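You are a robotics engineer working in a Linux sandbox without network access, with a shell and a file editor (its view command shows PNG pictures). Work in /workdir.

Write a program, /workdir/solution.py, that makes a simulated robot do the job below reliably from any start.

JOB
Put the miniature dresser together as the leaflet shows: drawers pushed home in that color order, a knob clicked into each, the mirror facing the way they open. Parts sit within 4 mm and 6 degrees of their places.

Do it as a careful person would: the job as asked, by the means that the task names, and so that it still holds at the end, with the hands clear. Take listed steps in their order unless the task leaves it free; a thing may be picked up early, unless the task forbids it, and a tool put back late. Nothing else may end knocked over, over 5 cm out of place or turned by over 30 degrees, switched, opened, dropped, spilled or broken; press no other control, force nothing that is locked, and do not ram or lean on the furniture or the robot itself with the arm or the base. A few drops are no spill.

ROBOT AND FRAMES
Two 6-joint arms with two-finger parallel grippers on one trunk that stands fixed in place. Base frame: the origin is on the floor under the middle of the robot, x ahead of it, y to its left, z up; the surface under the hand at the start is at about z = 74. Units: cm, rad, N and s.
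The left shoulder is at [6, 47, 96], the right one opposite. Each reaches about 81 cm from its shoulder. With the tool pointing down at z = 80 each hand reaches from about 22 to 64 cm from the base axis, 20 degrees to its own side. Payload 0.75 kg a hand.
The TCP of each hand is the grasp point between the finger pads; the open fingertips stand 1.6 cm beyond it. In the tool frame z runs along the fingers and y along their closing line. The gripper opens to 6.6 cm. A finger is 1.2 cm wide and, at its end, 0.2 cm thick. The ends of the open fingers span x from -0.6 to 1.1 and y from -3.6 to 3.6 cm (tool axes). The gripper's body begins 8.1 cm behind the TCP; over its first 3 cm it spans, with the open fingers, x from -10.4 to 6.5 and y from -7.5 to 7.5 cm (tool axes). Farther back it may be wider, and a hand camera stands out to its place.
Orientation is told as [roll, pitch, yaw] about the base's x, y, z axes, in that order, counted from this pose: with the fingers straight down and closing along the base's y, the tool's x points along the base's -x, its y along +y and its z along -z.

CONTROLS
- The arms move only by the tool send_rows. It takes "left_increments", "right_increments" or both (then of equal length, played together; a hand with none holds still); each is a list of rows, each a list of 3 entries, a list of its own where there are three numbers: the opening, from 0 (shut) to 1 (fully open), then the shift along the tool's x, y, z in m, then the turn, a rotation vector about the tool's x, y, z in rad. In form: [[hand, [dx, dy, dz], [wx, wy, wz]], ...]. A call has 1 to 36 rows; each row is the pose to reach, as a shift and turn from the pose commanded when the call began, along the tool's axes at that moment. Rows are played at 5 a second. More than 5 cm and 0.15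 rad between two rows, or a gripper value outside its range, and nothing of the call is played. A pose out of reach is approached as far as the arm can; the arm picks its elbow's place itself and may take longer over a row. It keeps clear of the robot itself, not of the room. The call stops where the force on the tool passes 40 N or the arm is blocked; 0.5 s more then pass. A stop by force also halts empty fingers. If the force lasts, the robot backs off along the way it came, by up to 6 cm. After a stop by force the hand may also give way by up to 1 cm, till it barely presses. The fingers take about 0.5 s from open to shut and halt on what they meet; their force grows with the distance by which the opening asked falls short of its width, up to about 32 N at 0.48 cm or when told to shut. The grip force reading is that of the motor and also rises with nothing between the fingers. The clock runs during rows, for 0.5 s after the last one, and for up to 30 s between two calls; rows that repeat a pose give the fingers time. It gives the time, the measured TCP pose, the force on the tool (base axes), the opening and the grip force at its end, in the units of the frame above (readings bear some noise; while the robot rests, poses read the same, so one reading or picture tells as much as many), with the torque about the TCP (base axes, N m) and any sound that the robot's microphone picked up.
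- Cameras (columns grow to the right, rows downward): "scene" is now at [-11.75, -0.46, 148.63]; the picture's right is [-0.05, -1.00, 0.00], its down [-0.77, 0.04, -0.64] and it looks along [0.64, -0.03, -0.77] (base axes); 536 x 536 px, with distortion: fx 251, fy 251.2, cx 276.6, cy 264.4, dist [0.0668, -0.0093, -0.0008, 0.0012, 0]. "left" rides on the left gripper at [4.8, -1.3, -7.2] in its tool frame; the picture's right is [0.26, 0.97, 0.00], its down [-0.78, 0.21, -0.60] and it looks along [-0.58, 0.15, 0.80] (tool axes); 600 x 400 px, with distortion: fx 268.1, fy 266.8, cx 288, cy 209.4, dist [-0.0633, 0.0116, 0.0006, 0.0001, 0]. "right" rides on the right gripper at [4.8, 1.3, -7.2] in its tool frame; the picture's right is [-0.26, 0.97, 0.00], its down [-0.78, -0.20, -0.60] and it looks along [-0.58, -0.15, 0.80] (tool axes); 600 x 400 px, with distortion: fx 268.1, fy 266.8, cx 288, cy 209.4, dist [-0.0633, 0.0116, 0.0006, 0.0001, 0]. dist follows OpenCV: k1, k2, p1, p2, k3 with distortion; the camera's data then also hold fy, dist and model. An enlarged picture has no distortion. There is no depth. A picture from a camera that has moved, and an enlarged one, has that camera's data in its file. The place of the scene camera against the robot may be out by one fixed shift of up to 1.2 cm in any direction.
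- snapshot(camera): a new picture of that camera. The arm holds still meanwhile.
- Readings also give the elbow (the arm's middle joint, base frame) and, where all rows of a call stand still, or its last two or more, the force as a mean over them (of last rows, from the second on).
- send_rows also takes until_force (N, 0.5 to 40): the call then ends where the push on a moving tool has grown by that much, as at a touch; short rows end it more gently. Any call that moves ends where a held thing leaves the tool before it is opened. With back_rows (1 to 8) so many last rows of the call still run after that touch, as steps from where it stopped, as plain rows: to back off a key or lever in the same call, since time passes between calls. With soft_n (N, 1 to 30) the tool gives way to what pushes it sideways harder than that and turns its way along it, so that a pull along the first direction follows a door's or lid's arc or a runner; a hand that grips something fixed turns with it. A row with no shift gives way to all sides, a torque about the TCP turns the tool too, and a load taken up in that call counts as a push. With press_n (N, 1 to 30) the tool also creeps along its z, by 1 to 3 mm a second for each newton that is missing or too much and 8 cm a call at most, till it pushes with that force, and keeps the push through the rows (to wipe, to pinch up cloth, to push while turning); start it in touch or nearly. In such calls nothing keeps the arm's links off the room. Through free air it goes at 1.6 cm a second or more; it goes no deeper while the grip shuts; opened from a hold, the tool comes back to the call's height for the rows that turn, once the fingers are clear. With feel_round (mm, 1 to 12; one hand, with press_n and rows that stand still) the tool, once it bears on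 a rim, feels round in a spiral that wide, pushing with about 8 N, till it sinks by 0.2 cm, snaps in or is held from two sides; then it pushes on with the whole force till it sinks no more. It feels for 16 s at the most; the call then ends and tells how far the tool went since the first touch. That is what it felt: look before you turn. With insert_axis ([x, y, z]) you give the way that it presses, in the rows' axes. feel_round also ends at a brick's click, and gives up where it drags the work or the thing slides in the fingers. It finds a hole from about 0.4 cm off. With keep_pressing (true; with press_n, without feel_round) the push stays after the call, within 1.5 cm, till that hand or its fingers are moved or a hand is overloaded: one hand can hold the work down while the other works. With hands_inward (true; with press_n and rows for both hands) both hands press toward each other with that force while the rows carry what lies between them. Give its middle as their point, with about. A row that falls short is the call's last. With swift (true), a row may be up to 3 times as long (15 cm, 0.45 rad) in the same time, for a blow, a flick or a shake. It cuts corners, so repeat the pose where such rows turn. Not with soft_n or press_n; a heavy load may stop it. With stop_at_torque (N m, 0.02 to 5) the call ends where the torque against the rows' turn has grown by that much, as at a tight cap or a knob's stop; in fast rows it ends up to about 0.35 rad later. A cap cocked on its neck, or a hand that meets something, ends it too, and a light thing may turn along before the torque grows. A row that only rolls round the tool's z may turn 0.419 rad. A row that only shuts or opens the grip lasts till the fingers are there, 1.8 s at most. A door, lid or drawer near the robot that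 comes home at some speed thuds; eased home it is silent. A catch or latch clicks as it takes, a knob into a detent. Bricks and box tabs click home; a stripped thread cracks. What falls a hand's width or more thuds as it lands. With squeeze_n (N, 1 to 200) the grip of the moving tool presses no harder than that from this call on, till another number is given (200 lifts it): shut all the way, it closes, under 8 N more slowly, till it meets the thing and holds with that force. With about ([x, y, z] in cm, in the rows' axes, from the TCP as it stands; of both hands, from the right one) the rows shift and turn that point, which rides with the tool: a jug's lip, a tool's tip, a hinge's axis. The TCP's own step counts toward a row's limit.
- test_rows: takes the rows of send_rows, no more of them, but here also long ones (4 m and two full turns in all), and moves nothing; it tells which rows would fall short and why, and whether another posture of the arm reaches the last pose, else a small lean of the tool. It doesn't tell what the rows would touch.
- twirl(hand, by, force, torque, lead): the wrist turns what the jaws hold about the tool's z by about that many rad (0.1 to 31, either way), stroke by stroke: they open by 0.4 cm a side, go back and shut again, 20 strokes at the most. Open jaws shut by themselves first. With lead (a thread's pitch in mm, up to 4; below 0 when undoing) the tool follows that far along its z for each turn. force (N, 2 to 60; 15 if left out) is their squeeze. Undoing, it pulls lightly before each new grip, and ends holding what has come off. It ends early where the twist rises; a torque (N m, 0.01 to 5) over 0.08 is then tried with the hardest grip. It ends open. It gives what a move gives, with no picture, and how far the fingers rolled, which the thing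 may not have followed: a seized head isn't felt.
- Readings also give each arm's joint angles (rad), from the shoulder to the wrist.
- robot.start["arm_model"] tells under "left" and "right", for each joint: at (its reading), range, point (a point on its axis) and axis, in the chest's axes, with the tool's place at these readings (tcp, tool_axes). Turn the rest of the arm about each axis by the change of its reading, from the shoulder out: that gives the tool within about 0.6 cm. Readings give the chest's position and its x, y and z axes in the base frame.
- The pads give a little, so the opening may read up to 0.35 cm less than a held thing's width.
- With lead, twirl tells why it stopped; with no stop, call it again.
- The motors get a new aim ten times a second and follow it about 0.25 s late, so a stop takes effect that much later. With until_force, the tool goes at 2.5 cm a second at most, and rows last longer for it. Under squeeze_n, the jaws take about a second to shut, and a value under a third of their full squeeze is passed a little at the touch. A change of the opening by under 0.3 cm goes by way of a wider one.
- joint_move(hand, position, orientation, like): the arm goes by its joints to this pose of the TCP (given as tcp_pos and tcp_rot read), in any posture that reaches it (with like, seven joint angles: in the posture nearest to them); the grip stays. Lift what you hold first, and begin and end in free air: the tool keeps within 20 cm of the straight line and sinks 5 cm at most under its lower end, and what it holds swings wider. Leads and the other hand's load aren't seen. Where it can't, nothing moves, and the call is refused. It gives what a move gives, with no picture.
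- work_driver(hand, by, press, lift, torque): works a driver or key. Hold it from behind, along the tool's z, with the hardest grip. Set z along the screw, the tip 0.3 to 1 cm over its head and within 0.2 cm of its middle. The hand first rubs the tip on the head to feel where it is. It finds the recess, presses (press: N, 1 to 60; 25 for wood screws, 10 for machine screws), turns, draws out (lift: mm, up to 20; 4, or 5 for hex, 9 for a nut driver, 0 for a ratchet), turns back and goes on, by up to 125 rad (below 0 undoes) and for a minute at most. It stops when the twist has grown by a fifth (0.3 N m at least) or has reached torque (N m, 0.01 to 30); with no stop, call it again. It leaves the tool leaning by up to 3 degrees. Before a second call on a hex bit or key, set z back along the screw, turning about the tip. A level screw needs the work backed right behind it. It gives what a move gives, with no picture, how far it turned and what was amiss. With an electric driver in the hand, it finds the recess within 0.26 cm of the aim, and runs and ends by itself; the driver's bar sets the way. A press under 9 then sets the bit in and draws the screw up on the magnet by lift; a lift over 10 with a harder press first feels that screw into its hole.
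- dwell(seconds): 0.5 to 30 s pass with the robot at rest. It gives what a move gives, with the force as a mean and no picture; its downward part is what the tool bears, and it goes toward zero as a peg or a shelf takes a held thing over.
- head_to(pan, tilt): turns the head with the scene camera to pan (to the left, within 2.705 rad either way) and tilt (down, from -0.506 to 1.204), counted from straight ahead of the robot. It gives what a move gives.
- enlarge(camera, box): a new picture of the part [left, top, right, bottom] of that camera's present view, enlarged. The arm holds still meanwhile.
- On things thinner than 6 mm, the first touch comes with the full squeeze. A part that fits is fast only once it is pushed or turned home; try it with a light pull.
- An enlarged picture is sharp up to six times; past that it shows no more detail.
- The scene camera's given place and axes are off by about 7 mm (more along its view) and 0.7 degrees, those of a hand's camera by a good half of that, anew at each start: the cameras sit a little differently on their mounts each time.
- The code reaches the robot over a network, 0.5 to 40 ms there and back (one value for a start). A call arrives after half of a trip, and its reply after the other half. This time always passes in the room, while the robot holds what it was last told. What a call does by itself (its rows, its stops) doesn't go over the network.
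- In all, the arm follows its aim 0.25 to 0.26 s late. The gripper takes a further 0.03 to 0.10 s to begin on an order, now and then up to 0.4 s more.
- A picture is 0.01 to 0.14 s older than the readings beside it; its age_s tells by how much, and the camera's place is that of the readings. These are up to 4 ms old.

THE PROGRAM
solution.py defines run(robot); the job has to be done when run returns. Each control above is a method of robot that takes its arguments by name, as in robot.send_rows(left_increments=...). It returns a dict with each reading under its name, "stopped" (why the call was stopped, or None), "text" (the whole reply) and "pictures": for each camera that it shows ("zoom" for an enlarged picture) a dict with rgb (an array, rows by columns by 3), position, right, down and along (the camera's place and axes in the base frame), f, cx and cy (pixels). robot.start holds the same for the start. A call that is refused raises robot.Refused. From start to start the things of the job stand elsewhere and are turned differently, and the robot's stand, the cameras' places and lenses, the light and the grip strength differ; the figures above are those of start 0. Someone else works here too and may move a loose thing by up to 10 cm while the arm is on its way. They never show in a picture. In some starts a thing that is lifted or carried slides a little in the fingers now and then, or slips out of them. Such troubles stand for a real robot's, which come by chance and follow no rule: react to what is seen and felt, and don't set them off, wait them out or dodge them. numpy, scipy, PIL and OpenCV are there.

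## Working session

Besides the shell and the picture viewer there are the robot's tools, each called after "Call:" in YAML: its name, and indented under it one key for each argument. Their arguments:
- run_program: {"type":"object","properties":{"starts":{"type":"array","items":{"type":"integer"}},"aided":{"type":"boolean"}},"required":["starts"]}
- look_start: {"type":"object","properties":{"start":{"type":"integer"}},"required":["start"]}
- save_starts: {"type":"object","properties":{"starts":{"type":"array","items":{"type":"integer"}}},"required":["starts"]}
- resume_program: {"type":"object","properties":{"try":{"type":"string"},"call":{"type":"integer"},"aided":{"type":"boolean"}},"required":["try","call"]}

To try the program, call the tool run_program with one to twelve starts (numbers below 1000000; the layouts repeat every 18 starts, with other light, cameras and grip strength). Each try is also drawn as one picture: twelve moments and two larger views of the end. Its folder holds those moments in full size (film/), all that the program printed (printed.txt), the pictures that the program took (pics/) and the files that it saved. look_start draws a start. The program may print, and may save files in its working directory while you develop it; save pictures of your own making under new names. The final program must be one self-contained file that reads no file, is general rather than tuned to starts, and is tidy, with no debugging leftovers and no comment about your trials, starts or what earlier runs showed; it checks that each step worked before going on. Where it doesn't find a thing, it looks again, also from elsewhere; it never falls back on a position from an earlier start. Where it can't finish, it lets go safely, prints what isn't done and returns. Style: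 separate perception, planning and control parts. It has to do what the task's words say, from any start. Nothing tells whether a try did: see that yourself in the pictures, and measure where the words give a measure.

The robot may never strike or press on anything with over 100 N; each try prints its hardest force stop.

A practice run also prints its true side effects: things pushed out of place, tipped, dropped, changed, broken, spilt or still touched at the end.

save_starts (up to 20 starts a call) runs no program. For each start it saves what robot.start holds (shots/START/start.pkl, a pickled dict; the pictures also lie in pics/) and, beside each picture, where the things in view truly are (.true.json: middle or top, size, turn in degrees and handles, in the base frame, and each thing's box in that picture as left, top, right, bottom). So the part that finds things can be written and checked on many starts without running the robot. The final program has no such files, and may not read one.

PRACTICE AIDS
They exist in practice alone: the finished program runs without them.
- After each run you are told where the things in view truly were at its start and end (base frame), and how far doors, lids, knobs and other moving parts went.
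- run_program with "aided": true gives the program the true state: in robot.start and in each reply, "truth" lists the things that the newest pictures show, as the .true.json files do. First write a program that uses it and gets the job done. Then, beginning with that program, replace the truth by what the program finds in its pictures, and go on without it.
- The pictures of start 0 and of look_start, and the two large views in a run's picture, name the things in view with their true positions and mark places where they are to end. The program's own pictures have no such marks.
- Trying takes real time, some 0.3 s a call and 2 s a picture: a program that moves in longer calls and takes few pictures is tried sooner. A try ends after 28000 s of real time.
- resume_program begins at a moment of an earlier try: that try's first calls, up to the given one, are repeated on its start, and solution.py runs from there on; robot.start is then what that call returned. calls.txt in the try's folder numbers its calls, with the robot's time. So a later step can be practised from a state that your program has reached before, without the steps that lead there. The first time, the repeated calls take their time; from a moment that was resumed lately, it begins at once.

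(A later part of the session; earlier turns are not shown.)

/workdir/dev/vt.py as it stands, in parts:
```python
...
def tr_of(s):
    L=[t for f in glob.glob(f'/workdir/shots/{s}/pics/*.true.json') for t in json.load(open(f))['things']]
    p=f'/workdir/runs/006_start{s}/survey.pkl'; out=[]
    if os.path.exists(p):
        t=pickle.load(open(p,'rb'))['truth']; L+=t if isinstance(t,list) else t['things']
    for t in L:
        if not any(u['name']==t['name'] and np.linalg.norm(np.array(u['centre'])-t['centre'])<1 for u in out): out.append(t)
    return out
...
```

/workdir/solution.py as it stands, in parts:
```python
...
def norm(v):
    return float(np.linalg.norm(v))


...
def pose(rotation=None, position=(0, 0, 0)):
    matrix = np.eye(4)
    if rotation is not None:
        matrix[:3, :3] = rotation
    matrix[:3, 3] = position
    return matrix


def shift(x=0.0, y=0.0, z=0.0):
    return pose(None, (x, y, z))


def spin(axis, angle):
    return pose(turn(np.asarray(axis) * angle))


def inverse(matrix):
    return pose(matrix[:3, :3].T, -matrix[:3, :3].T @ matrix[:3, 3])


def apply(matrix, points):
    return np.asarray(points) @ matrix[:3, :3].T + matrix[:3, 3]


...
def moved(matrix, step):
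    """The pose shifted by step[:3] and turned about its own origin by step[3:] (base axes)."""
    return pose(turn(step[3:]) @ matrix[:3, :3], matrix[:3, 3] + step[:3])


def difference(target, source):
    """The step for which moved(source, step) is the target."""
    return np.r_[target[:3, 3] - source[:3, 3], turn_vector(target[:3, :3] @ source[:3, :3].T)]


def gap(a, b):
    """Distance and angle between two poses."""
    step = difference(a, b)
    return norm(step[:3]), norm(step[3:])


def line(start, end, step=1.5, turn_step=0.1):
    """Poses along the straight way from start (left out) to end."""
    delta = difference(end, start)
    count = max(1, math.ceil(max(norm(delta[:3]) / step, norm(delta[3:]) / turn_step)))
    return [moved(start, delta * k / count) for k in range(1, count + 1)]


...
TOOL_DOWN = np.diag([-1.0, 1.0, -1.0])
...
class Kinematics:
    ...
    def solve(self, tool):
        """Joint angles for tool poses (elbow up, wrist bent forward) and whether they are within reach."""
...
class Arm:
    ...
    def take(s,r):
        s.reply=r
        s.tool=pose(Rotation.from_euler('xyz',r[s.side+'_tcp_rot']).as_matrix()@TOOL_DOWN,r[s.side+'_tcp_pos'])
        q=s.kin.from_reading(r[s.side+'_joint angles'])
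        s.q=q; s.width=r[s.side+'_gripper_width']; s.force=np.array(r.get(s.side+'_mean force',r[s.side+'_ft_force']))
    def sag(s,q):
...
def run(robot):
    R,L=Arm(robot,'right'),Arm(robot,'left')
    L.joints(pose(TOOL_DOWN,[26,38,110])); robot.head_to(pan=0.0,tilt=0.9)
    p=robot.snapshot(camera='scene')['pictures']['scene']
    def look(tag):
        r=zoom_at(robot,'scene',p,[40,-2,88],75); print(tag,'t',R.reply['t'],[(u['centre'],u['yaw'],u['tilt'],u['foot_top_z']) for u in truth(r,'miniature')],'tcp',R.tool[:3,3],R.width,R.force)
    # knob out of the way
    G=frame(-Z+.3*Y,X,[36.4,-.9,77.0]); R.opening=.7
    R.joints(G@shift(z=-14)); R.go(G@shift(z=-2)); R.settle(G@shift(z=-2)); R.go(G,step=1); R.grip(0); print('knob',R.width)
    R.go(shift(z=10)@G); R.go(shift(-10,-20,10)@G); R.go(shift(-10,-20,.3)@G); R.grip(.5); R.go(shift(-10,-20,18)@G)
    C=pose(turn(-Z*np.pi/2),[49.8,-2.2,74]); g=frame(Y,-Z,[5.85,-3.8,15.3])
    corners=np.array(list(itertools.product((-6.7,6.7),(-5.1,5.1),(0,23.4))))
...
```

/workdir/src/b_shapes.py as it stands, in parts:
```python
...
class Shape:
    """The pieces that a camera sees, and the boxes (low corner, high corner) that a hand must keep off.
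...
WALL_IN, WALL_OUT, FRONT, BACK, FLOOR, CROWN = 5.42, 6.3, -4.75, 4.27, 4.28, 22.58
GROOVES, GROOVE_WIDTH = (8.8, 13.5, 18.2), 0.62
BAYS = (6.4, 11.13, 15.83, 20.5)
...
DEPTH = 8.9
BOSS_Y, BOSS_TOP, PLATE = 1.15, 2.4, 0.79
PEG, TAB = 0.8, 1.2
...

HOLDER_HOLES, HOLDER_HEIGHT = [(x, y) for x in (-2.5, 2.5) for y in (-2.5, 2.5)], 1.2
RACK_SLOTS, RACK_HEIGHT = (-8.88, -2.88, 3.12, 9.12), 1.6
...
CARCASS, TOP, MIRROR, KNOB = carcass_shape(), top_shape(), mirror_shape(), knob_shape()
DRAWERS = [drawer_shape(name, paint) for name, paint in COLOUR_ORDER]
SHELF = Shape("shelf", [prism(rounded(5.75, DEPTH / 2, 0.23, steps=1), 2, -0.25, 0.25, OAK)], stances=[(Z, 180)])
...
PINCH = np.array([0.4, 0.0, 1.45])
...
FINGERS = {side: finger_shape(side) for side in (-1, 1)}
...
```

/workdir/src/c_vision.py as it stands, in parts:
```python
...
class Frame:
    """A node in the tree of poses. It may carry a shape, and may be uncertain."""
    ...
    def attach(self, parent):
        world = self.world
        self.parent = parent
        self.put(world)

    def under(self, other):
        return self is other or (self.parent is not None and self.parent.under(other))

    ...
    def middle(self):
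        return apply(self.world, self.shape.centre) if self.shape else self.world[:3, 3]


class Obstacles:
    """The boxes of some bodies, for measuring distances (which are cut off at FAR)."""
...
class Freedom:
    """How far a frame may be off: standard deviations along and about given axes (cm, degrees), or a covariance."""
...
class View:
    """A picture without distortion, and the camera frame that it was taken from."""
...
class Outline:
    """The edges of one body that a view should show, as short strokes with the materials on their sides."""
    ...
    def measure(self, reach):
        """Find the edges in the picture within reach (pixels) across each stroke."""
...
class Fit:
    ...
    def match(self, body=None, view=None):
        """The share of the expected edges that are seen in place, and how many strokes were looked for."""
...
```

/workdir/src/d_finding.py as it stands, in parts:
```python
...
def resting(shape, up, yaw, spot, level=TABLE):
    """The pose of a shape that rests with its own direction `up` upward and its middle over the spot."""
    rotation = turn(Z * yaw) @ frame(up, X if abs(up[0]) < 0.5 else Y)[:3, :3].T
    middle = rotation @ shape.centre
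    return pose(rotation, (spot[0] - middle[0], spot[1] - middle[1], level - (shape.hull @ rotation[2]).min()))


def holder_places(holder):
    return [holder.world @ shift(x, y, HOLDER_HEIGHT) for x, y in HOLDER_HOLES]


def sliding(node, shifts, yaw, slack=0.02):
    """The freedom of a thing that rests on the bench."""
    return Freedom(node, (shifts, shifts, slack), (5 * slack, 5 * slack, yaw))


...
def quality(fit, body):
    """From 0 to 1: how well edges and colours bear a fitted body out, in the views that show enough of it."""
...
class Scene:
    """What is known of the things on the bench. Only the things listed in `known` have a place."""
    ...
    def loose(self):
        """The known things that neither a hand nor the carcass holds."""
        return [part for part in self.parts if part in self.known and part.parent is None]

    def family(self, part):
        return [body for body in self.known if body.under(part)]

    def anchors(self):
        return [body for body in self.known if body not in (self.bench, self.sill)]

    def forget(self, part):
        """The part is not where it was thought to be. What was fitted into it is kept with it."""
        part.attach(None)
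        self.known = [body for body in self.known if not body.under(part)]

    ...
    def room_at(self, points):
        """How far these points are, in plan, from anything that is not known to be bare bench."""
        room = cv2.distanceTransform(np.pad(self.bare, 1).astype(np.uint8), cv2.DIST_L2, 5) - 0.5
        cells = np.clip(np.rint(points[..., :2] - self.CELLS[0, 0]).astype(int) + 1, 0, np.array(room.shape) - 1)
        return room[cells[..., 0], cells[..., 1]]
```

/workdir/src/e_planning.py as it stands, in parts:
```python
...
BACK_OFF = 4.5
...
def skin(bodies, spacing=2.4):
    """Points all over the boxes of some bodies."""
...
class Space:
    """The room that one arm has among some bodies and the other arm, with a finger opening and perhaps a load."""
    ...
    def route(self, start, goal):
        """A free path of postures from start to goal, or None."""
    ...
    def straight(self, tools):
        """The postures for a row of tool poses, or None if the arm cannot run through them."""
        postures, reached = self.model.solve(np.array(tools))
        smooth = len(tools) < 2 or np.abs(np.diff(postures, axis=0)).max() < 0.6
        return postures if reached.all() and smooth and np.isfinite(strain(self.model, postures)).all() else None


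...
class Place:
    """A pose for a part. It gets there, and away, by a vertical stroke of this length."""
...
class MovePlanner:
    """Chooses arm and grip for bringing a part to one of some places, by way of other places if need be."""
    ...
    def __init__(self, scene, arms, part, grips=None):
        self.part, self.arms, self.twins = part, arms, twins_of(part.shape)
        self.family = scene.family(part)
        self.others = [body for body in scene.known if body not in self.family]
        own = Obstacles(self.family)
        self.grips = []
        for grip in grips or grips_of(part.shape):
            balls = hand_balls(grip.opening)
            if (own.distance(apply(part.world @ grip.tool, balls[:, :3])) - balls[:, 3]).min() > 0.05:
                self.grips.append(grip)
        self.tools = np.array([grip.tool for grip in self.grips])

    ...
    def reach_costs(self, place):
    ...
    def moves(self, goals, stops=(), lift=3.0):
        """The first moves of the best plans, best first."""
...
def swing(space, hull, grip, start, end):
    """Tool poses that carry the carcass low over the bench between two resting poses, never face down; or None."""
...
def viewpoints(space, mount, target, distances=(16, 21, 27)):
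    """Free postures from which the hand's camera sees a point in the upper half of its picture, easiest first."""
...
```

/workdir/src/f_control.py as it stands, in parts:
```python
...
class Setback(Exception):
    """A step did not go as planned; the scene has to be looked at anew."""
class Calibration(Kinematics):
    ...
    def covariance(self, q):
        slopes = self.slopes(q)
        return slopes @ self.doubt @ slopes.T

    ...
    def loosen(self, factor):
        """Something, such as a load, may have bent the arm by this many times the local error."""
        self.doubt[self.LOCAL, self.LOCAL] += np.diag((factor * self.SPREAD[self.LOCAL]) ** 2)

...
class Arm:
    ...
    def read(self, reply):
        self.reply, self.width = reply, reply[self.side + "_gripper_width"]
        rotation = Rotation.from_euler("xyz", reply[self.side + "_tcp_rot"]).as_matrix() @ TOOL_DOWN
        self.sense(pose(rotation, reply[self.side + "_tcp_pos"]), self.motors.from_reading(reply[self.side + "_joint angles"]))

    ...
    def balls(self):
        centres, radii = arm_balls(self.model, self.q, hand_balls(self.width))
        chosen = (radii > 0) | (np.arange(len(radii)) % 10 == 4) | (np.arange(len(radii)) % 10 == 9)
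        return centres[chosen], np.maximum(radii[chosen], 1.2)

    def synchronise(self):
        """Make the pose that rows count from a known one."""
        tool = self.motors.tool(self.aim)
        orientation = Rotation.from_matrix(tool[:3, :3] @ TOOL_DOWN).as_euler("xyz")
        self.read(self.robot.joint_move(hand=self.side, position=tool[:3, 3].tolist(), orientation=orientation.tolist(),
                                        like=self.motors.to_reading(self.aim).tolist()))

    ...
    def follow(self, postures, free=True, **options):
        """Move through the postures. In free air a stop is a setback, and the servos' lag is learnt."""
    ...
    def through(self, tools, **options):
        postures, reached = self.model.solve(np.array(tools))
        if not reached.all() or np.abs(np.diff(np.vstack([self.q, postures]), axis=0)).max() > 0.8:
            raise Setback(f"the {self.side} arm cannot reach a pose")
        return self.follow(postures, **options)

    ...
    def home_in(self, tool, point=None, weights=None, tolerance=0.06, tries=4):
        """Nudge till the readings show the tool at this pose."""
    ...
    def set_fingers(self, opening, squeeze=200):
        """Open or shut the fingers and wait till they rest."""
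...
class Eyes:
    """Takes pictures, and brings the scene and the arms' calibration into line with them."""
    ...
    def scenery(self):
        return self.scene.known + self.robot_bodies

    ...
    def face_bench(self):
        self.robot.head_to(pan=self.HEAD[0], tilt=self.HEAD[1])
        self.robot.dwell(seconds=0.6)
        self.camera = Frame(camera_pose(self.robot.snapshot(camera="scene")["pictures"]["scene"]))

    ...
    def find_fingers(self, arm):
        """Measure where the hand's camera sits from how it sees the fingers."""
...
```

View /workdir/v/a.png

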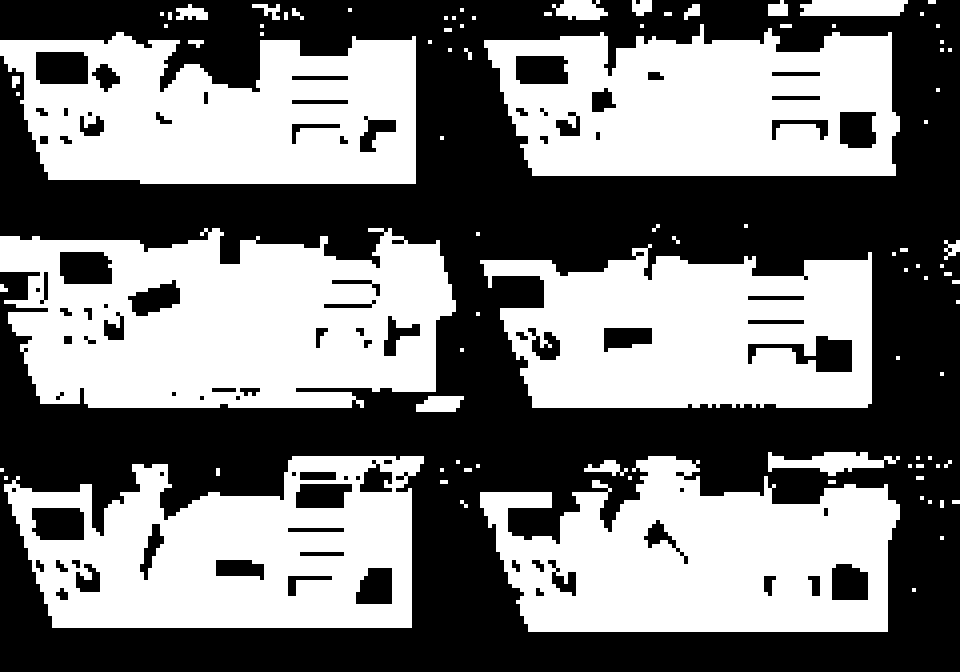

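```bash
cd /workdir; cat >> src/e_planning.py <<'E'


class Site:
    """The strip of bench where the dresser is built. It faces the robot there, or lies with its feet toward it."""

    LENGTH, WIDTH = 26.0, 14.0

    def __init__(self, x, y):
        self.start = np.array([x, y], float)

    def lying(self, shape):
        return resting(shape, shape.stances[1][0], -np.pi / 2, self.start + (CARCASS.centre[2], 0))

    def standing(self, along, yaw=0.0):
        return resting(CARCASS, Z, yaw - np.pi / 2, self.start + (along, 0))

    def distance(self, points):
        outside = np.abs(points[..., :2] - self.start - (self.LENGTH / 2, 0)) - (self.LENGTH / 2, self.WIDTH / 2)
        return np.linalg.norm(np.maximum(outside, 0), axis=-1)

    def blockers(self, scene):
        """The loose parts that have to make way."""
        return [part for part in scene.loose() if (part in scene.drawers or part in scene.knobs)
                and self.distance(skin([part], 1.0)).min() < 1.8]

    @classmethod
    def choose(cls, scene, arms):
        """The site that the arms reach best and that takes the least clearing."""
        fixtures = skin([body for body in (scene.rack, scene.holder, scene.top) if body in scene.known])
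        planners = [MovePlanner(scene, arms, Frame(np.eye(4), None, shape)) for shape in (SHELF, DRAWERS[0])]
        best = (np.inf, None)
        for x, y in itertools.product(np.arange(19.0, 33), np.arange(-14.0, 18)):
            site = cls(x, y)
            near_end = np.c_[np.full(5, x), y + np.linspace(-7, 7, 5)]
            if site.distance(fixtures).min() < 1.8 or x + cls.LENGTH > scene.sill.world[0, 3] - 1 or scene.room_at(near_end).min() < 2.5:
                continue
            lying = site.lying(CARCASS)
            far_seats = (Place(lying @ SHELF_SEATS[-1], 10), Place(lying @ DRAWER_SEATS[0], 10))
            cost = 2.0 * len(site.blockers(scene))
            for planner, side, seat in zip(planners, (1, 0), far_seats):
                cost += min(9, (planner.reach_costs(seat)[side].min(-1) + [grip.cost for grip in planner.grips]).min())
            best = min(best, (cost, site), key=lambda entry: entry[0])
        return best[1]


def free_places(scene, part, site, count=60):
    """Places on the bare bench, off the site, where a part can rest in its usual stance."""
    shape, random = part.shape, np.random.default_rng(0)
    others = Obstacles([body for body in scene.known if not body.under(part) and body is not scene.bench])
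    points, places = apply(inverse(part.world), skin([part])), []
    for x, y in scene.CELLS[::2, ::2][scene.room_at(scene.CELLS[::2, ::2]) > 2.5]:
        for yaw in random.uniform(-np.pi, np.pi) + np.arange(4) * np.pi / 2:
            world = resting(shape, shape.stances[0][0], yaw, (x, y))
            there = apply(world, points)
            if site.distance(there).min() > 2.5 and scene.room_at(there).min() > 1.4:
                room = others.distance(there).min()
                if room > 2:
                    places.append(Place(world, 3.0, 3 * math.exp(-room / 2.5) + 0.03 * norm(world[:3, 3] - part.middle)))
    return sorted(places, key=lambda place: place.cost)[:count]
E
python - <<'E'
s=open('/workdir/src/b_shapes.py').read()
s=s.replace('''HOLDER_HOLES, HOLDER_HEIGHT =''','''# Where the parts belong: in the carcass's frame, and for a knob in its drawer's.
SHELF_SEATS = [shift(0, BACK - DEPTH / 2, z) for z in GROOVES]
DRAWER_SEATS = [shift(0, BACK - DEPTH, z) for z in reversed(BAYS)]
TOP_SEAT, MIRROR_SEAT, KNOB_SEAT = shift(z=CROWN), shift(0, BOSS_Y, CROWN + BOSS_TOP - TAB), spin(X, np.pi / 2)

HOLDER_HOLES, HOLDER_HEIGHT =''')
open('/workdir/src/b_shapes.py','w').write(s)
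s=open('/workdir/src/e_planning.py').read()
s=s.replace("self.family = scene.family(part)\n","self.family = scene.family(part) or [part]\n")
open('/workdir/src/e_planning.py','w').write(s)
E
cat > src/g_skills.py <<'E'


# ======================================================================================
# Control: taking, carrying and fitting parts
# ======================================================================================

class Worker:
    """The skills that the job is made of. Each one checks its result and raises a Setback if that is wrong."""

    PARK = (26.0, 41.0, 110.0)

    def __init__(self, robot):
        self.scene = Scene()
        self.arms = [Arm(robot, side) for side in ("left", "right")]
        self.eyes = Eyes(robot, self.scene, self.arms)

    def other(self, arm):
        return self.arms[arm is self.arms[0]]

    def space(self, arm, width=None, part=None, tool=None, ignore=()):
        """The room for an arm that holds what it holds now, or else this part with the tool at this pose."""
        part = part or arm.held
        carried = self.scene.family(part) if part else []
        load = apply(inverse(arm.tool if tool is None else tool), skin(carried)) if carried else None
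        bodies = [body for body in self.scene.known if body not in carried and body not in ignore]
        return Space(arm.model, bodies, max(arm.width, arm.opening) if width is None else width, self.other(arm).balls(), load)

    def travel(self, arm, posture):
        path = self.space(arm).route(arm.q, posture)
        if path is None:
            raise Setback(f"no free way for the {arm.side} arm")
        arm.follow(path[1:])

    def go(self, arm, tool):
        posture, reached = arm.model.solve(tool)
        if not reached:
            raise Setback(f"a pose is out of the {arm.side} arm's reach")
        self.travel(arm, posture)

    def park(self, arm):
        posture = arm.motors.solve(pose(TOOL_DOWN, np.multiply(self.PARK, (1, -arm.motors.sign, 1))))[0]
        if np.abs(posture - arm.q).max() > 0.08:
            self.travel(arm, posture)

    def survey(self):
        for arm in self.arms:
            self.park(arm)
        self.eyes.survey()

    def get_ready(self):
        self.eyes.face_bench()
        for arm in self.arms:
            arm.synchronise()
        self.survey()

    def calibrate(self, arm):
        """Look at the things on this arm's side from some postures, each time the least certain one."""
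        self.eyes.find_fingers(arm)
        middles = np.array([body.middle for body in self.scene.anchors() if body.shape.radius > 3])
        target = middles[np.argsort(middles[:, 1] * arm.model.sign)[:5]].mean(0)
        seen, tried = self.eyes.look(arm) is not None, [arm.q]
        for _ in range(7):
            postures = viewpoints(self.space(arm), arm.mount, target, (24, 30))[:120]
            worth = [math.sqrt(np.trace(arm.model.covariance(q)[3:, 3:])) * min(1, np.abs(q - tried).max(1).min())
                     / (4 + norm(q - arm.q)) for q in postures]
            self.travel(arm, postures[np.argmax(worth)])
            tried.append(arm.q)
            seen += self.eyes.look(arm) is not None
            if seen >= 4:
                return self.park(arm)
        raise Setback(f"the {arm.side} hand's camera does not make out the parts")

    # ---- taking and setting down

    def plan(self, part, goals, stops=(), lift=3.0):
        """The best move that the arm has room for, and its way."""
        for move in itertools.islice(MovePlanner(self.scene, self.arms, part).moves(goals, stops, lift), 40):
            arm, tool = move.arm, move.start @ move.grip.tool
            space = self.space(arm, move.grip.width, part, tool, [self.scene.bench] * (part is self.scene.carcass))
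            if part is self.scene.carcass:
                way = swing(space, part.shape.hull, move.grip, move.start, move.end)
            else:
                ends = arm.model.solve(np.array([shift(z=lift) @ tool, shift(z=move.place.stroke) @ move.end @ move.grip.tool]))[0]
                way = space.route(*ends)
            if way is not None:
                return move
        raise Setback(f"no way to move the {part.name}")

    def sight(self, arm, part, shifts=0.5, yaw=4):
        """Measure a resting part's place with the hand's camera."""
        fit = self.eyes.look(arm, [sliding(part, shifts, yaw)])
        if fit is None or (quality(fit, part) or 1) < 0.5:
            raise Setback(f"the {part.name} is not where it was")

    def in_hand(self, arm, scale=1.0):
        """The freedom of a part between the pads."""
        return Freedom(arm.held, np.array([0.25, 0.05, 0.25]) * scale, np.array([1.5, 4, 1.5]) * scale, arm.tool, apply(arm.tool, PINCH))

    def take(self, part, move):
        arm, grip = move.arm, move.grip
        part.put(move.start)
        self.park(self.other(arm))
        arm.opening = grip.opening
        self.go(arm, part.world @ grip.tool @ shift(z=-BACK_OFF))
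        self.sight(arm, part)
        if gap(arm.tool, part.world @ grip.tool @ shift(z=-BACK_OFF))[0] > 0.4:
            arm.straight(part.world @ grip.tool @ shift(z=0.7 - BACK_OFF))
            self.sight(arm, part, 0.2, 2)
        arm.straight(part.world @ grip.tool, 1.2)
        arm.home_in(part.world @ grip.tool, tolerance=0.15, tries=2)
        arm.set_fingers(0)
        if not -0.4 < arm.width - grip.width < 0.35:
            raise Setback(f"the fingers missed the {part.name}")
        error = difference(inverse(arm.tool) @ part.world @ grip.tool, np.eye(4)) * (1, 0, 1, 0, 1, 0)
        part.parent, part.local, arm.held = arm.hand, moved(np.eye(4), error) @ inverse(grip.tool), part

    def check_hold(self, arm, grip):
        if arm.width < grip.width - 0.42:
            part, arm.held = arm.held, None
            self.scene.forget(part)
            raise Setback(f"the {part.name} slipped out of the fingers")

    def carry(self, arm, move, lift=3.0):
        """Lift the held part and bring it over its place."""
        arm.straight(shift(z=lift) @ arm.tool, 1.2)
        self.check_hold(arm, move.grip)
        self.go(arm, shift(z=move.place.stroke) @ move.end @ inverse(arm.held.local))
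        self.check_hold(arm, move.grip)

    def let_go(self, arm, opening, parent=None):
        part, arm.held = arm.held, None
        part.attach(parent)
        arm.servos.load = 0.0
        arm.set_fingers(opening)
        arm.straight(arm.tool @ shift(z=-BACK_OFF), 1.5)
        return part

    def lower(self, arm, world, press=0.15):
        """Bring the held part straight to a pose, and the aim a little farther down."""
        arm.straight(shift(z=-press) @ world @ inverse(arm.held.local), 0.8, free=False)

    def set_down(self, arm, move):
        self.eyes.look(arm, [self.in_hand(arm)])
        self.lower(arm, move.end)
        part = self.let_go(arm, move.grip.opening)
        part.put(move.end)
        self.sight(arm, part)

    def swing_carcass(self, arm, move):
        carcass = arm.held
        arm.servos.load = 0.35 + 0.04 * (len(self.scene.family(carcass)) - 1)
        arm.model.loosen(2)
        space = self.space(arm, ignore=[self.scene.bench])
        poses = swing(space, carcass.shape.hull, move.grip, carcass.world, move.end)
        if poses is None:
            raise Setback("no room to turn the carcass")
        arm.through(poses @ inverse(carcass.local))
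        self.check_hold(arm, move.grip)
        for scale in (1.5, 0.4):
            self.eyes.look(arm, [self.in_hand(arm, scale)], close=apply(carcass.world, carcass.shape.hull))
            arm.straight(shift(z=1.0) @ move.end @ inverse(carcass.local), 0.8, free=False)
        self.lower(arm, move.end, 0.3)
        self.let_go(arm, move.grip.opening).put(move.end)
        fit = self.eyes.look(arm, [sliding(carcass, 0.7, 4)], close=apply(carcass.world, carcass.shape.hull))
        if fit is None or (quality(fit, carcass) or 1) < 0.5:
            raise Setback("the carcass does not rest as planned")

    def fetch(self, part, goals, stops=(), lift=3.0):
        """Take the part in a grip that suits one of the goals, after changes of grip at the stops if need be."""
        for _ in range(4):
            move = self.plan(part, goals, stops, lift)
            self.take(part, move)
            if move.last:
                return move
            self.put(move)
            self.survey()
        raise Setback(f"too many changes of grip on the {part.name}")

    def put(self, move):
        if move.arm.held is self.scene.carcass:
            self.swing_carcass(move.arm, move)
        else:
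            self.carry(move.arm, move)
            self.set_down(move.arm, move)

    # ---- fitting parts together

    def align(self, arm, seat, height, tip, lever, tolerance=0.05):
        """Hold the part this high over its seat, as the cameras see the two. The tip is its point that enters first."""
        part, base = arm.held, seat.parent
        while base.parent is not None:
            base = base.parent
        weights = np.diag([1, 1, 0.3, 2, 2, lever])
        for k in range(5):
            around = np.vstack([apply(part.world, part.shape.hull), apply(seat.world, part.shape.hull)])
            scale = 0.25 if k else 1.0
            fit = self.eyes.look(arm, [self.in_hand(arm, scale), sliding(base, 0.3 * scale, 2 * scale)], close=around if k < 2 else None)
            if fit is None or (quality(fit, base) or 1) < 0.5:
                raise Setback(f"the place for the {part.name} is not where it was")
            goal = shift(z=height) @ seat.world
            error = np.r_[apply(goal, tip) - apply(part.world, tip), difference(goal, part.world)[3:]]
            print("  align", np.round(error[:3], 2), np.round(np.degrees(error[3:]), 1))
            if k and norm(weights @ error) < 2 * tolerance:
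                return
            tool = goal @ inverse(part.local)
            if norm(error[:3]) > 0.5:
                arm.straight(tool, 0.6, free=False)
            arm.home_in(tool, apply(part.world, tip), weights, tolerance)
E
cat > src/h_job.py <<'E'


# ======================================================================================
# The job
# ======================================================================================

class Job:
    """The steps of the leaflet. Each one starts from what the scene holds, so it can be begun again."""

    def __init__(self, robot):
        self.worker = Worker(robot)
        self.scene, self.site = self.worker.scene, None

    def steps(self):
        return [("get ready", self.get_ready), ("clear the site", self.clear_site), ("lay the carcass down", self.lay_down)] \
            + [(f"fit shelf {k + 1}", lambda k=k: self.fit_shelf(k)) for k in range(3)]

    def get_ready(self):
        worker = self.worker
        worker.get_ready()
        for arm in worker.arms:
            worker.calibrate(arm)
        self.site = Site.choose(self.scene, worker.arms)

    def clear_site(self):
        worker, scene = self.worker, self.scene
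        while blockers := self.site.blockers(scene):
            part = max(blockers, key=lambda body: body.shape.radius)
            if part.shape is KNOB:
                goals = [Place(world, 3.0) for world in holder_places(scene.holder)
                         if all(norm(knob.world[:2, 3] - world[:2, 3]) > 2 for knob in scene.knobs if knob in scene.known)]
                move = worker.fetch(part, goals)
                worker.carry(move.arm, move)
                seat = Frame(inverse(scene.holder.world) @ move.end, scene.holder)
                worker.align(move.arm, seat, PEG + 0.4, (0, 0, -PEG), 0)
                worker.lower(move.arm, seat.world)
                worker.let_go(move.arm, move.grip.opening)
            else:
                worker.put(worker.fetch(part, free_places(scene, part, self.site)))
            worker.survey()

    def lay_down(self):
        carcass, site = self.scene.carcass, self.site
        stops = [Place(site.standing(along, yaw), 2.0) for along in (9, 14, 19) for yaw in np.radians(range(-150, 181, 30))]
        self.worker.put(self.worker.fetch(carcass, [Place(site.lying(carcass.shape), 2.0)], stops, 2.0))
        self.worker.survey()

    def fit_shelf(self, index):
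        worker, scene = self.worker, self.scene
        shelf = scene.shelves[index]
        move = worker.fetch(shelf, [Place(scene.carcass.world @ SHELF_SEATS[index], 11.0)])
        arm, seat = move.arm, Frame(inverse(scene.carcass.world) @ move.end, scene.carcass)
        worker.carry(arm, move)
        tip = apply(inverse(seat.world), seat.world[:3, 3] - Z * DEPTH / 2)
        worker.align(arm, seat, BACK - FRONT + 0.5, tip, 5.5)
        worker.lower(arm, shift(z=BACK - FRONT - 1) @ seat.world, 0)
        print("  entered", shelf.world[2, 3] - seat.world[2, 3], arm.reply[arm.side + "_ft_force"])
        worker.eyes.look(arm, [worker.in_hand(arm, 0.3), sliding(scene.carcass, 0.2, 1)], close=apply(shelf.world, SHELF.hull))
        print("  entered", shelf.world[2, 3] - seat.world[2, 3])
        if shelf.world[2, 3] - seat.world[2, 3] > BACK - FRONT - 0.5:
            raise Setback("the shelf does not enter")
        worker.lower(arm, seat.world, 0.4)
        print("  home", shelf.world[2, 3] - seat.world[2, 3], arm.reply[arm.side + "_ft_force"])
        worker.let_go(arm, move.grip.opening, scene.carcass).local = seat.local
        worker.survey()


def run(robot):
    job = Job(robot)
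    for name, step in job.steps():
        step()
E
cat > dev/tail.py <<'E'


# ================= DEV TAIL =================
import pickle, io, time, base64, traceback, zlib
np.set_printoptions(precision=2, suppress=True, linewidth=170)
_G = globals()
def _ids():
    d = {}
    for k, v in _G.items():
        if isinstance(v, Shape) or (isinstance(v, type) and v.__module__ == Shape.__module__): d[id(v)] = k
    for i, v in enumerate(DRAWERS): d[id(v)] = 'DRAWERS[%d]' % i
    for i, v in FINGERS.items(): d[id(v)] = 'FINGERS[%d]' % i
    return d
def dumps(obj, pictures=False):
    ids = _ids()
    class P(pickle.Pickler):
        def persistent_id(self, o):
            if isinstance(o, Proxy): return '_ROBOT'
            if not pictures and isinstance(o, np.ndarray) and o.ndim == 3 and o.dtype == np.uint8 and o.shape[0] > 100: return 'np.zeros(%s,np.uint8)' % (o.shape,)
            return ids.get(id(o))
    f = io.BytesIO(); P(f).dump(obj); return zlib.compress(f.getvalue(), 1)
def loads(b):
    class U(pickle.Unpickler):
        def persistent_load(self, k): return eval(k, _G)
    return U(io.BytesIO(zlib.decompress(b))).load()
_ROBOT = None
class Proxy:
    def __init__(s, robot, n=0):
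        s.robot, s.n, s.start, s.Refused, s.t, s.truth, s.pics, s.log = robot, n, robot.start, robot.Refused, 0, None, 0, []
    def __getattr__(s, name):
        def call(**k):
            r = getattr(s.robot, name)(**k); s.n += 1; s.t = r.get('t', s.t); s.last = r
            if r.get('truth'): s.truth = r['truth']
            s.log.append((s.n, name, k, {a: b for a, b in r.items() if a not in ('pictures', 'arm_model')}))
            if r.get('stopped'): print('   #%d STOP %s' % (s.n, r['stopped']))
            for a, b in r.items():
                if 'sound' in a or 'hear' in a: print('   #%d SOUND' % s.n, a, b)
            return r
        return call
def draw(view, bodies, scenery, sc=1, gain=1.3):
    im = cv2.resize(np.clip(view.image[..., ::-1] * gain, 0, 255).astype(np.uint8), None, fx=sc, fy=sc, interpolation=cv2.INTER_CUBIC)
    for b in bodies:
        o = Outline(view, b, scenery)
        if not len(o.edge): continue
        o.measure(4); q = (np.minimum(o.strength / .5, 1) * np.exp(-.5 * (o.found / 1.2) ** 2)).max(1)
        for p, n, l, g in zip(o.pixels, o.across, o.length, q):
            t = n[::-1] * (1, -1) * l * .3; f = lambda v: tuple(int(x) for x in ((v + .5) * sc - .5) * 16)
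            cv2.line(im, f(p - t), f(p + t), (0, 255, 0) if g > .45 else (255, 0, 255), 1, cv2.LINE_AA, 4)
    return im
def where(b):
    w = b.world
    return '%s %s z%s x%s' % (b.name, b.middle.round(1), w[:3, 2].round(2), w[:3, 0].round(2))
def wrap_method(cls, name, before=None, after=None):
    f = getattr(cls, name)
    def g(self, *a, **k):
        c = before(self, *a, **k) if before else None
        r = f(self, *a, **k)
        if after: after(self, r, c, *a, **k)
        return r
    setattr(cls, name, g)
_RAW = []
def _view_after(self, r, c, picture, *a, **k): _RAW.append(picture)
wrap_method(View, '__init__', None, _view_after)
def _look_before(self, arm, freedoms=(), *a, **k):
    _RAW.clear(); return dumps((_JOB, arm, freedoms, a, k)), arm.tool.copy(), time.time(), [f.node.world for f in freedoms]
def _look_after(self, fit, c, arm, freedoms=(), *a, **k):
    n = _ROBOT.n; d = difference(arm.tool, c[1])
    s = '   #%d look %s %s hand %.2f %.1f' % (n, arm.side[0], 'FAIL' if fit is None else ' '.join('%.2f/%d' % fit.match(view=v) for v in fit.views), norm(d[:3]), np.degrees(norm(d[3:])))
    for f, w in zip(freedoms, c[3]):
        g = gap(f.node.local, f.prior); s += ' | %s q%.2f %.2f %.1f' % (f.node.name, (quality(fit, f.node) or -1) if fit and f.node.shape else 0, g[0], np.degrees(g[1]))
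    print(s, ' %.1fs' % (time.time() - c[2]))
    raw = list(_RAW)
    open('l%04d.pk' % n, 'wb').write(pickle.dumps((c[0], [dict(p, rgb=cv2.imencode('.jpg', np.asarray(p['rgb']), [1, 97])[1]) for p in raw], _ROBOT.truth)))
    views = fit.views if fit else [View(p, cam) for p, cam in zip(raw, (arm.camera, self.camera))]
    ims = [draw(v, self.scene.anchors(), self.scenery()) for v in views]
    cv2.imwrite('l%04d.jpg' % n, np.hstack([cv2.resize(i, (i.shape[1] * 400 // i.shape[0], 400), interpolation=cv2.INTER_AREA) for i in ims]))
wrap_method(Eyes, 'look', _look_before, _look_after)
_PANO = []
wrap_method(Eyes, 'panorama', None, lambda self, r, c: _PANO.append(r))
def _survey_before(self): _RAW.clear(); return dumps(_JOB), {b: b.world for b in self.scene.known}, time.time()
def _survey_after(self, r, c):
    n, S = _ROBOT.n, self.scene; v = _PANO.pop()
    open('s%04d.pk' % n, 'wb').write(pickle.dumps((c[0], [dict(p, rgb=cv2.imencode('.jpg', np.asarray(p['rgb']), [1, 97])[1]) for p in _RAW], _ROBOT.truth)))
    cv2.imwrite('s%04d.jpg' % n, draw(v, S.anchors(), self.scenery()))
    print('   #%d survey missing %s moved %s %.1fs' % (n, [p.name for p in S.parts if p not in S.known],
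          [(p.name, round(norm(p.world[:3, 3] - c[1][p][:3, 3]), 1)) for p in S.loose() if p in c[1] and norm(p.world[:3, 3] - c[1][p][:3, 3]) > .4], time.time() - c[2]))
wrap_method(Eyes, 'survey', _survey_before, _survey_after)
def _plan_after(self, m, c, part, *a, **k):
    t = m.start @ m.grip.tool; e = m.end @ m.grip.tool
    print('   plan %s %s last=%s from %s along %s to %s along %s cam %s %.1fs' % (part.name, m.arm.side, m.last, t[:3, 3].round(0), t[:3, 2], e[:3, 3].round(0), e[:3, 2], e[:3, 0], time.time() - c))
wrap_method(Worker, 'plan', lambda *a, **k: time.time(), _plan_after)
wrap_method(Arm, 'set_fingers', None, lambda self, r, c, *a, **k: print('   #%d fingers %s -> %.2f' % (_ROBOT.n, a, self.width)))
_SERVO = []
wrap_method(Arm, 'play', lambda self, aims, **k: (self.q.copy(), self.aim.copy()), lambda self, r, c, aims, **k: _SERVO.append((_ROBOT.n, self.side, c[0], c[1], np.array(aims), self.q.copy(), self.servos.load, r, self.reply[self.side + '_ft_force'])))
def checkpoint(job, index):
    open('c%02d.pk' % index, 'wb').write(pickle.dumps((_ROBOT.n, dumps(job))))
    pickle.dump((_SERVO, _ROBOT.log), open('log.pkl', 'wb'))
def run(robot):
    global _ROBOT, _JOB
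    if DEV.get('state'):
        n, blob = pickle.loads(base64.b64decode(DEV['state'])); _ROBOT = Proxy(robot, n); _JOB = loads(blob)
    else:
        _ROBOT = Proxy(robot); _JOB = Job(_ROBOT)
    t0 = time.time()
    try:
        if 'experiment' in _G: return experiment(_JOB)
        for i, (name, step) in enumerate(_JOB.steps()):
            if DEV.get('first', 0) <= i < DEV.get('stop', 99):
                checkpoint(_JOB, i); print('== %d %s  #%d t=%.0f real=%.0f' % (i, name, _ROBOT.n, _ROBOT.t, time.time() - t0))
                _JOB.attempt(name, step) if hasattr(_JOB, 'attempt') else step()
                checkpoint(_JOB, i + 1)
    except Exception:
        print(traceback.format_exc(limit=-4)[-900:])
    finally:
        checkpoint(_JOB, 99); print('== end #%d t=%.0f real=%.0f' % (_ROBOT.n, _ROBOT.t, time.time() - t0))
E
cat > dev/build.py <<'E'
# usage: build.py final | build.py [stop=N] [from=RUN:STEP] [exp=file]
import sys,glob,base64,pickle
src=''.join(open(f).read() for f in sorted(glob.glob('/workdir/src/*.py')))
if sys.argv[1:]!=['final']:
    o=dict(a.split('=') for a in sys.argv[1:]); DEV={}
    if 'stop' in o: DEV['stop']=int(o['stop'])
    if 'from' in o:
        r,k=o['from'].split(':'); d=glob.glob('/workdir/runs/'+r+'*')[0]; b=open(f'{d}/c{int(k):02d}.pk','rb').read()
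        DEV.update(state=base64.b64encode(b).decode(),first=int(o.get('first',k))); print('resume',d.split('/')[-1],'call',pickle.loads(b)[0])
    src+=open('/workdir/dev/tail.py').read()+'DEV = %r\n'%DEV
    if 'exp' in o: src+=open(o['exp']).read()
compile(src,'solution.py','exec'); open('/workdir/solution.py','w').write(src)
E
cat > dev/ld.py <<'E'
# offline: loads all of src + tail; helpers to load logged looks/surveys/checkpoints
import glob,sys,json,os
for _f in sorted(glob.glob('/workdir/src/*.py'))+['/workdir/dev/tail.py']:
    _s=open(_f).read()
    if _f.endswith('tail.py'): _s=_s[:_s.index('def wrap_method')]
    exec(compile(_s,_f,'exec'))
def rd(r): return sorted(glob.glob('/workdir/runs/'+r+'*'))[0]
def ck(r,k): return loads(pickle.load(open(f'{rd(r)}/c{k:02d}.pk','rb'))[1])
class Replay:
    def __init__(s,pics): s.pics=[dict(p,rgb=cv2.imdecode(p['rgb'],1)) for p in pics]
    def snapshot(s,camera): return {'pictures':{camera:s.pics.pop(0)}}
    def enlarge(s,camera,box): return {'pictures':{'zoom':s.pics.pop(0)}}
def lk(r,n):
    "-> job, arm, freedoms, args, kwargs, truth; job.worker.eyes.look(arm,freedoms,*args,**kwargs) replays it"
    global _ROBOT
    b,pics,truth=pickle.load(open(f'{rd(r)}/l{n:04d}.pk','rb')); _ROBOT=Replay(pics); return (*loads(b),truth)
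def sv(r,n):
    "-> job, view, truth"
    b,pics,truth=pickle.load(open(f'{rd(r)}/s{n:04d}.pk','rb')); job=loads(b); E=job.worker.eyes
    return job,View(Replay(pics).pics[0],E.camera,E.palette),truth
def sheet(ims,cols,out='/workdir/v/a.png',sc=1):
    H=max(i.shape[0] for i in ims); W=max(i.shape[1] for i in ims)
    ims=[cv2.copyMakeBorder(i,0,H-i.shape[0],0,W-i.shape[1],0) for i in ims]
    while len(ims)%cols: ims.append(np.zeros((H,W,3),np.uint8))
    im=np.vstack([np.hstack(ims[i:i+cols]) for i in range(0,len(ims),cols)])
    cv2.imwrite(out,cv2.resize(im,None,fx=sc,fy=sc,interpolation=cv2.INTER_AREA))
E
cat > dev/sh.py <<'E'
# usage: sh.py RUN cols scale n1 n2 ...  -> v/a.png of logged overlays
import sys,glob,cv2,numpy as np
d=sorted(glob.glob('/workdir/runs/'+sys.argv[1]+'*'))[0]; cols=int(sys.argv[2]); sc=float(sys.argv[3]); ims=[]
for n in sys.argv[4:]:
    i=cv2.imread(glob.glob(f'{d}/?{int(n):04d}.jpg')[0]); cv2.putText(i,n,(5,22),0,.8,(0,255,255),2); ims.append(i)
H=max(i.shape[0] for i in ims); W=max(i.shape[1] for i in ims)
ims=[cv2.copyMakeBorder(i,0,H-i.shape[0],0,W-i.shape[1],0) for i in ims]
while len(ims)%cols: ims.append(np.zeros((H,W,3),np.uint8))
cv2.imwrite('/workdir/v/a.png',cv2.resize(np.vstack([np.hstack(ims[i:i+cols]) for i in range(0,len(ims),cols)]),None,fx=sc,fy=sc,interpolation=cv2.INTER_AREA))
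E
python dev/build.py stop=1
```

```text
(no output)
```

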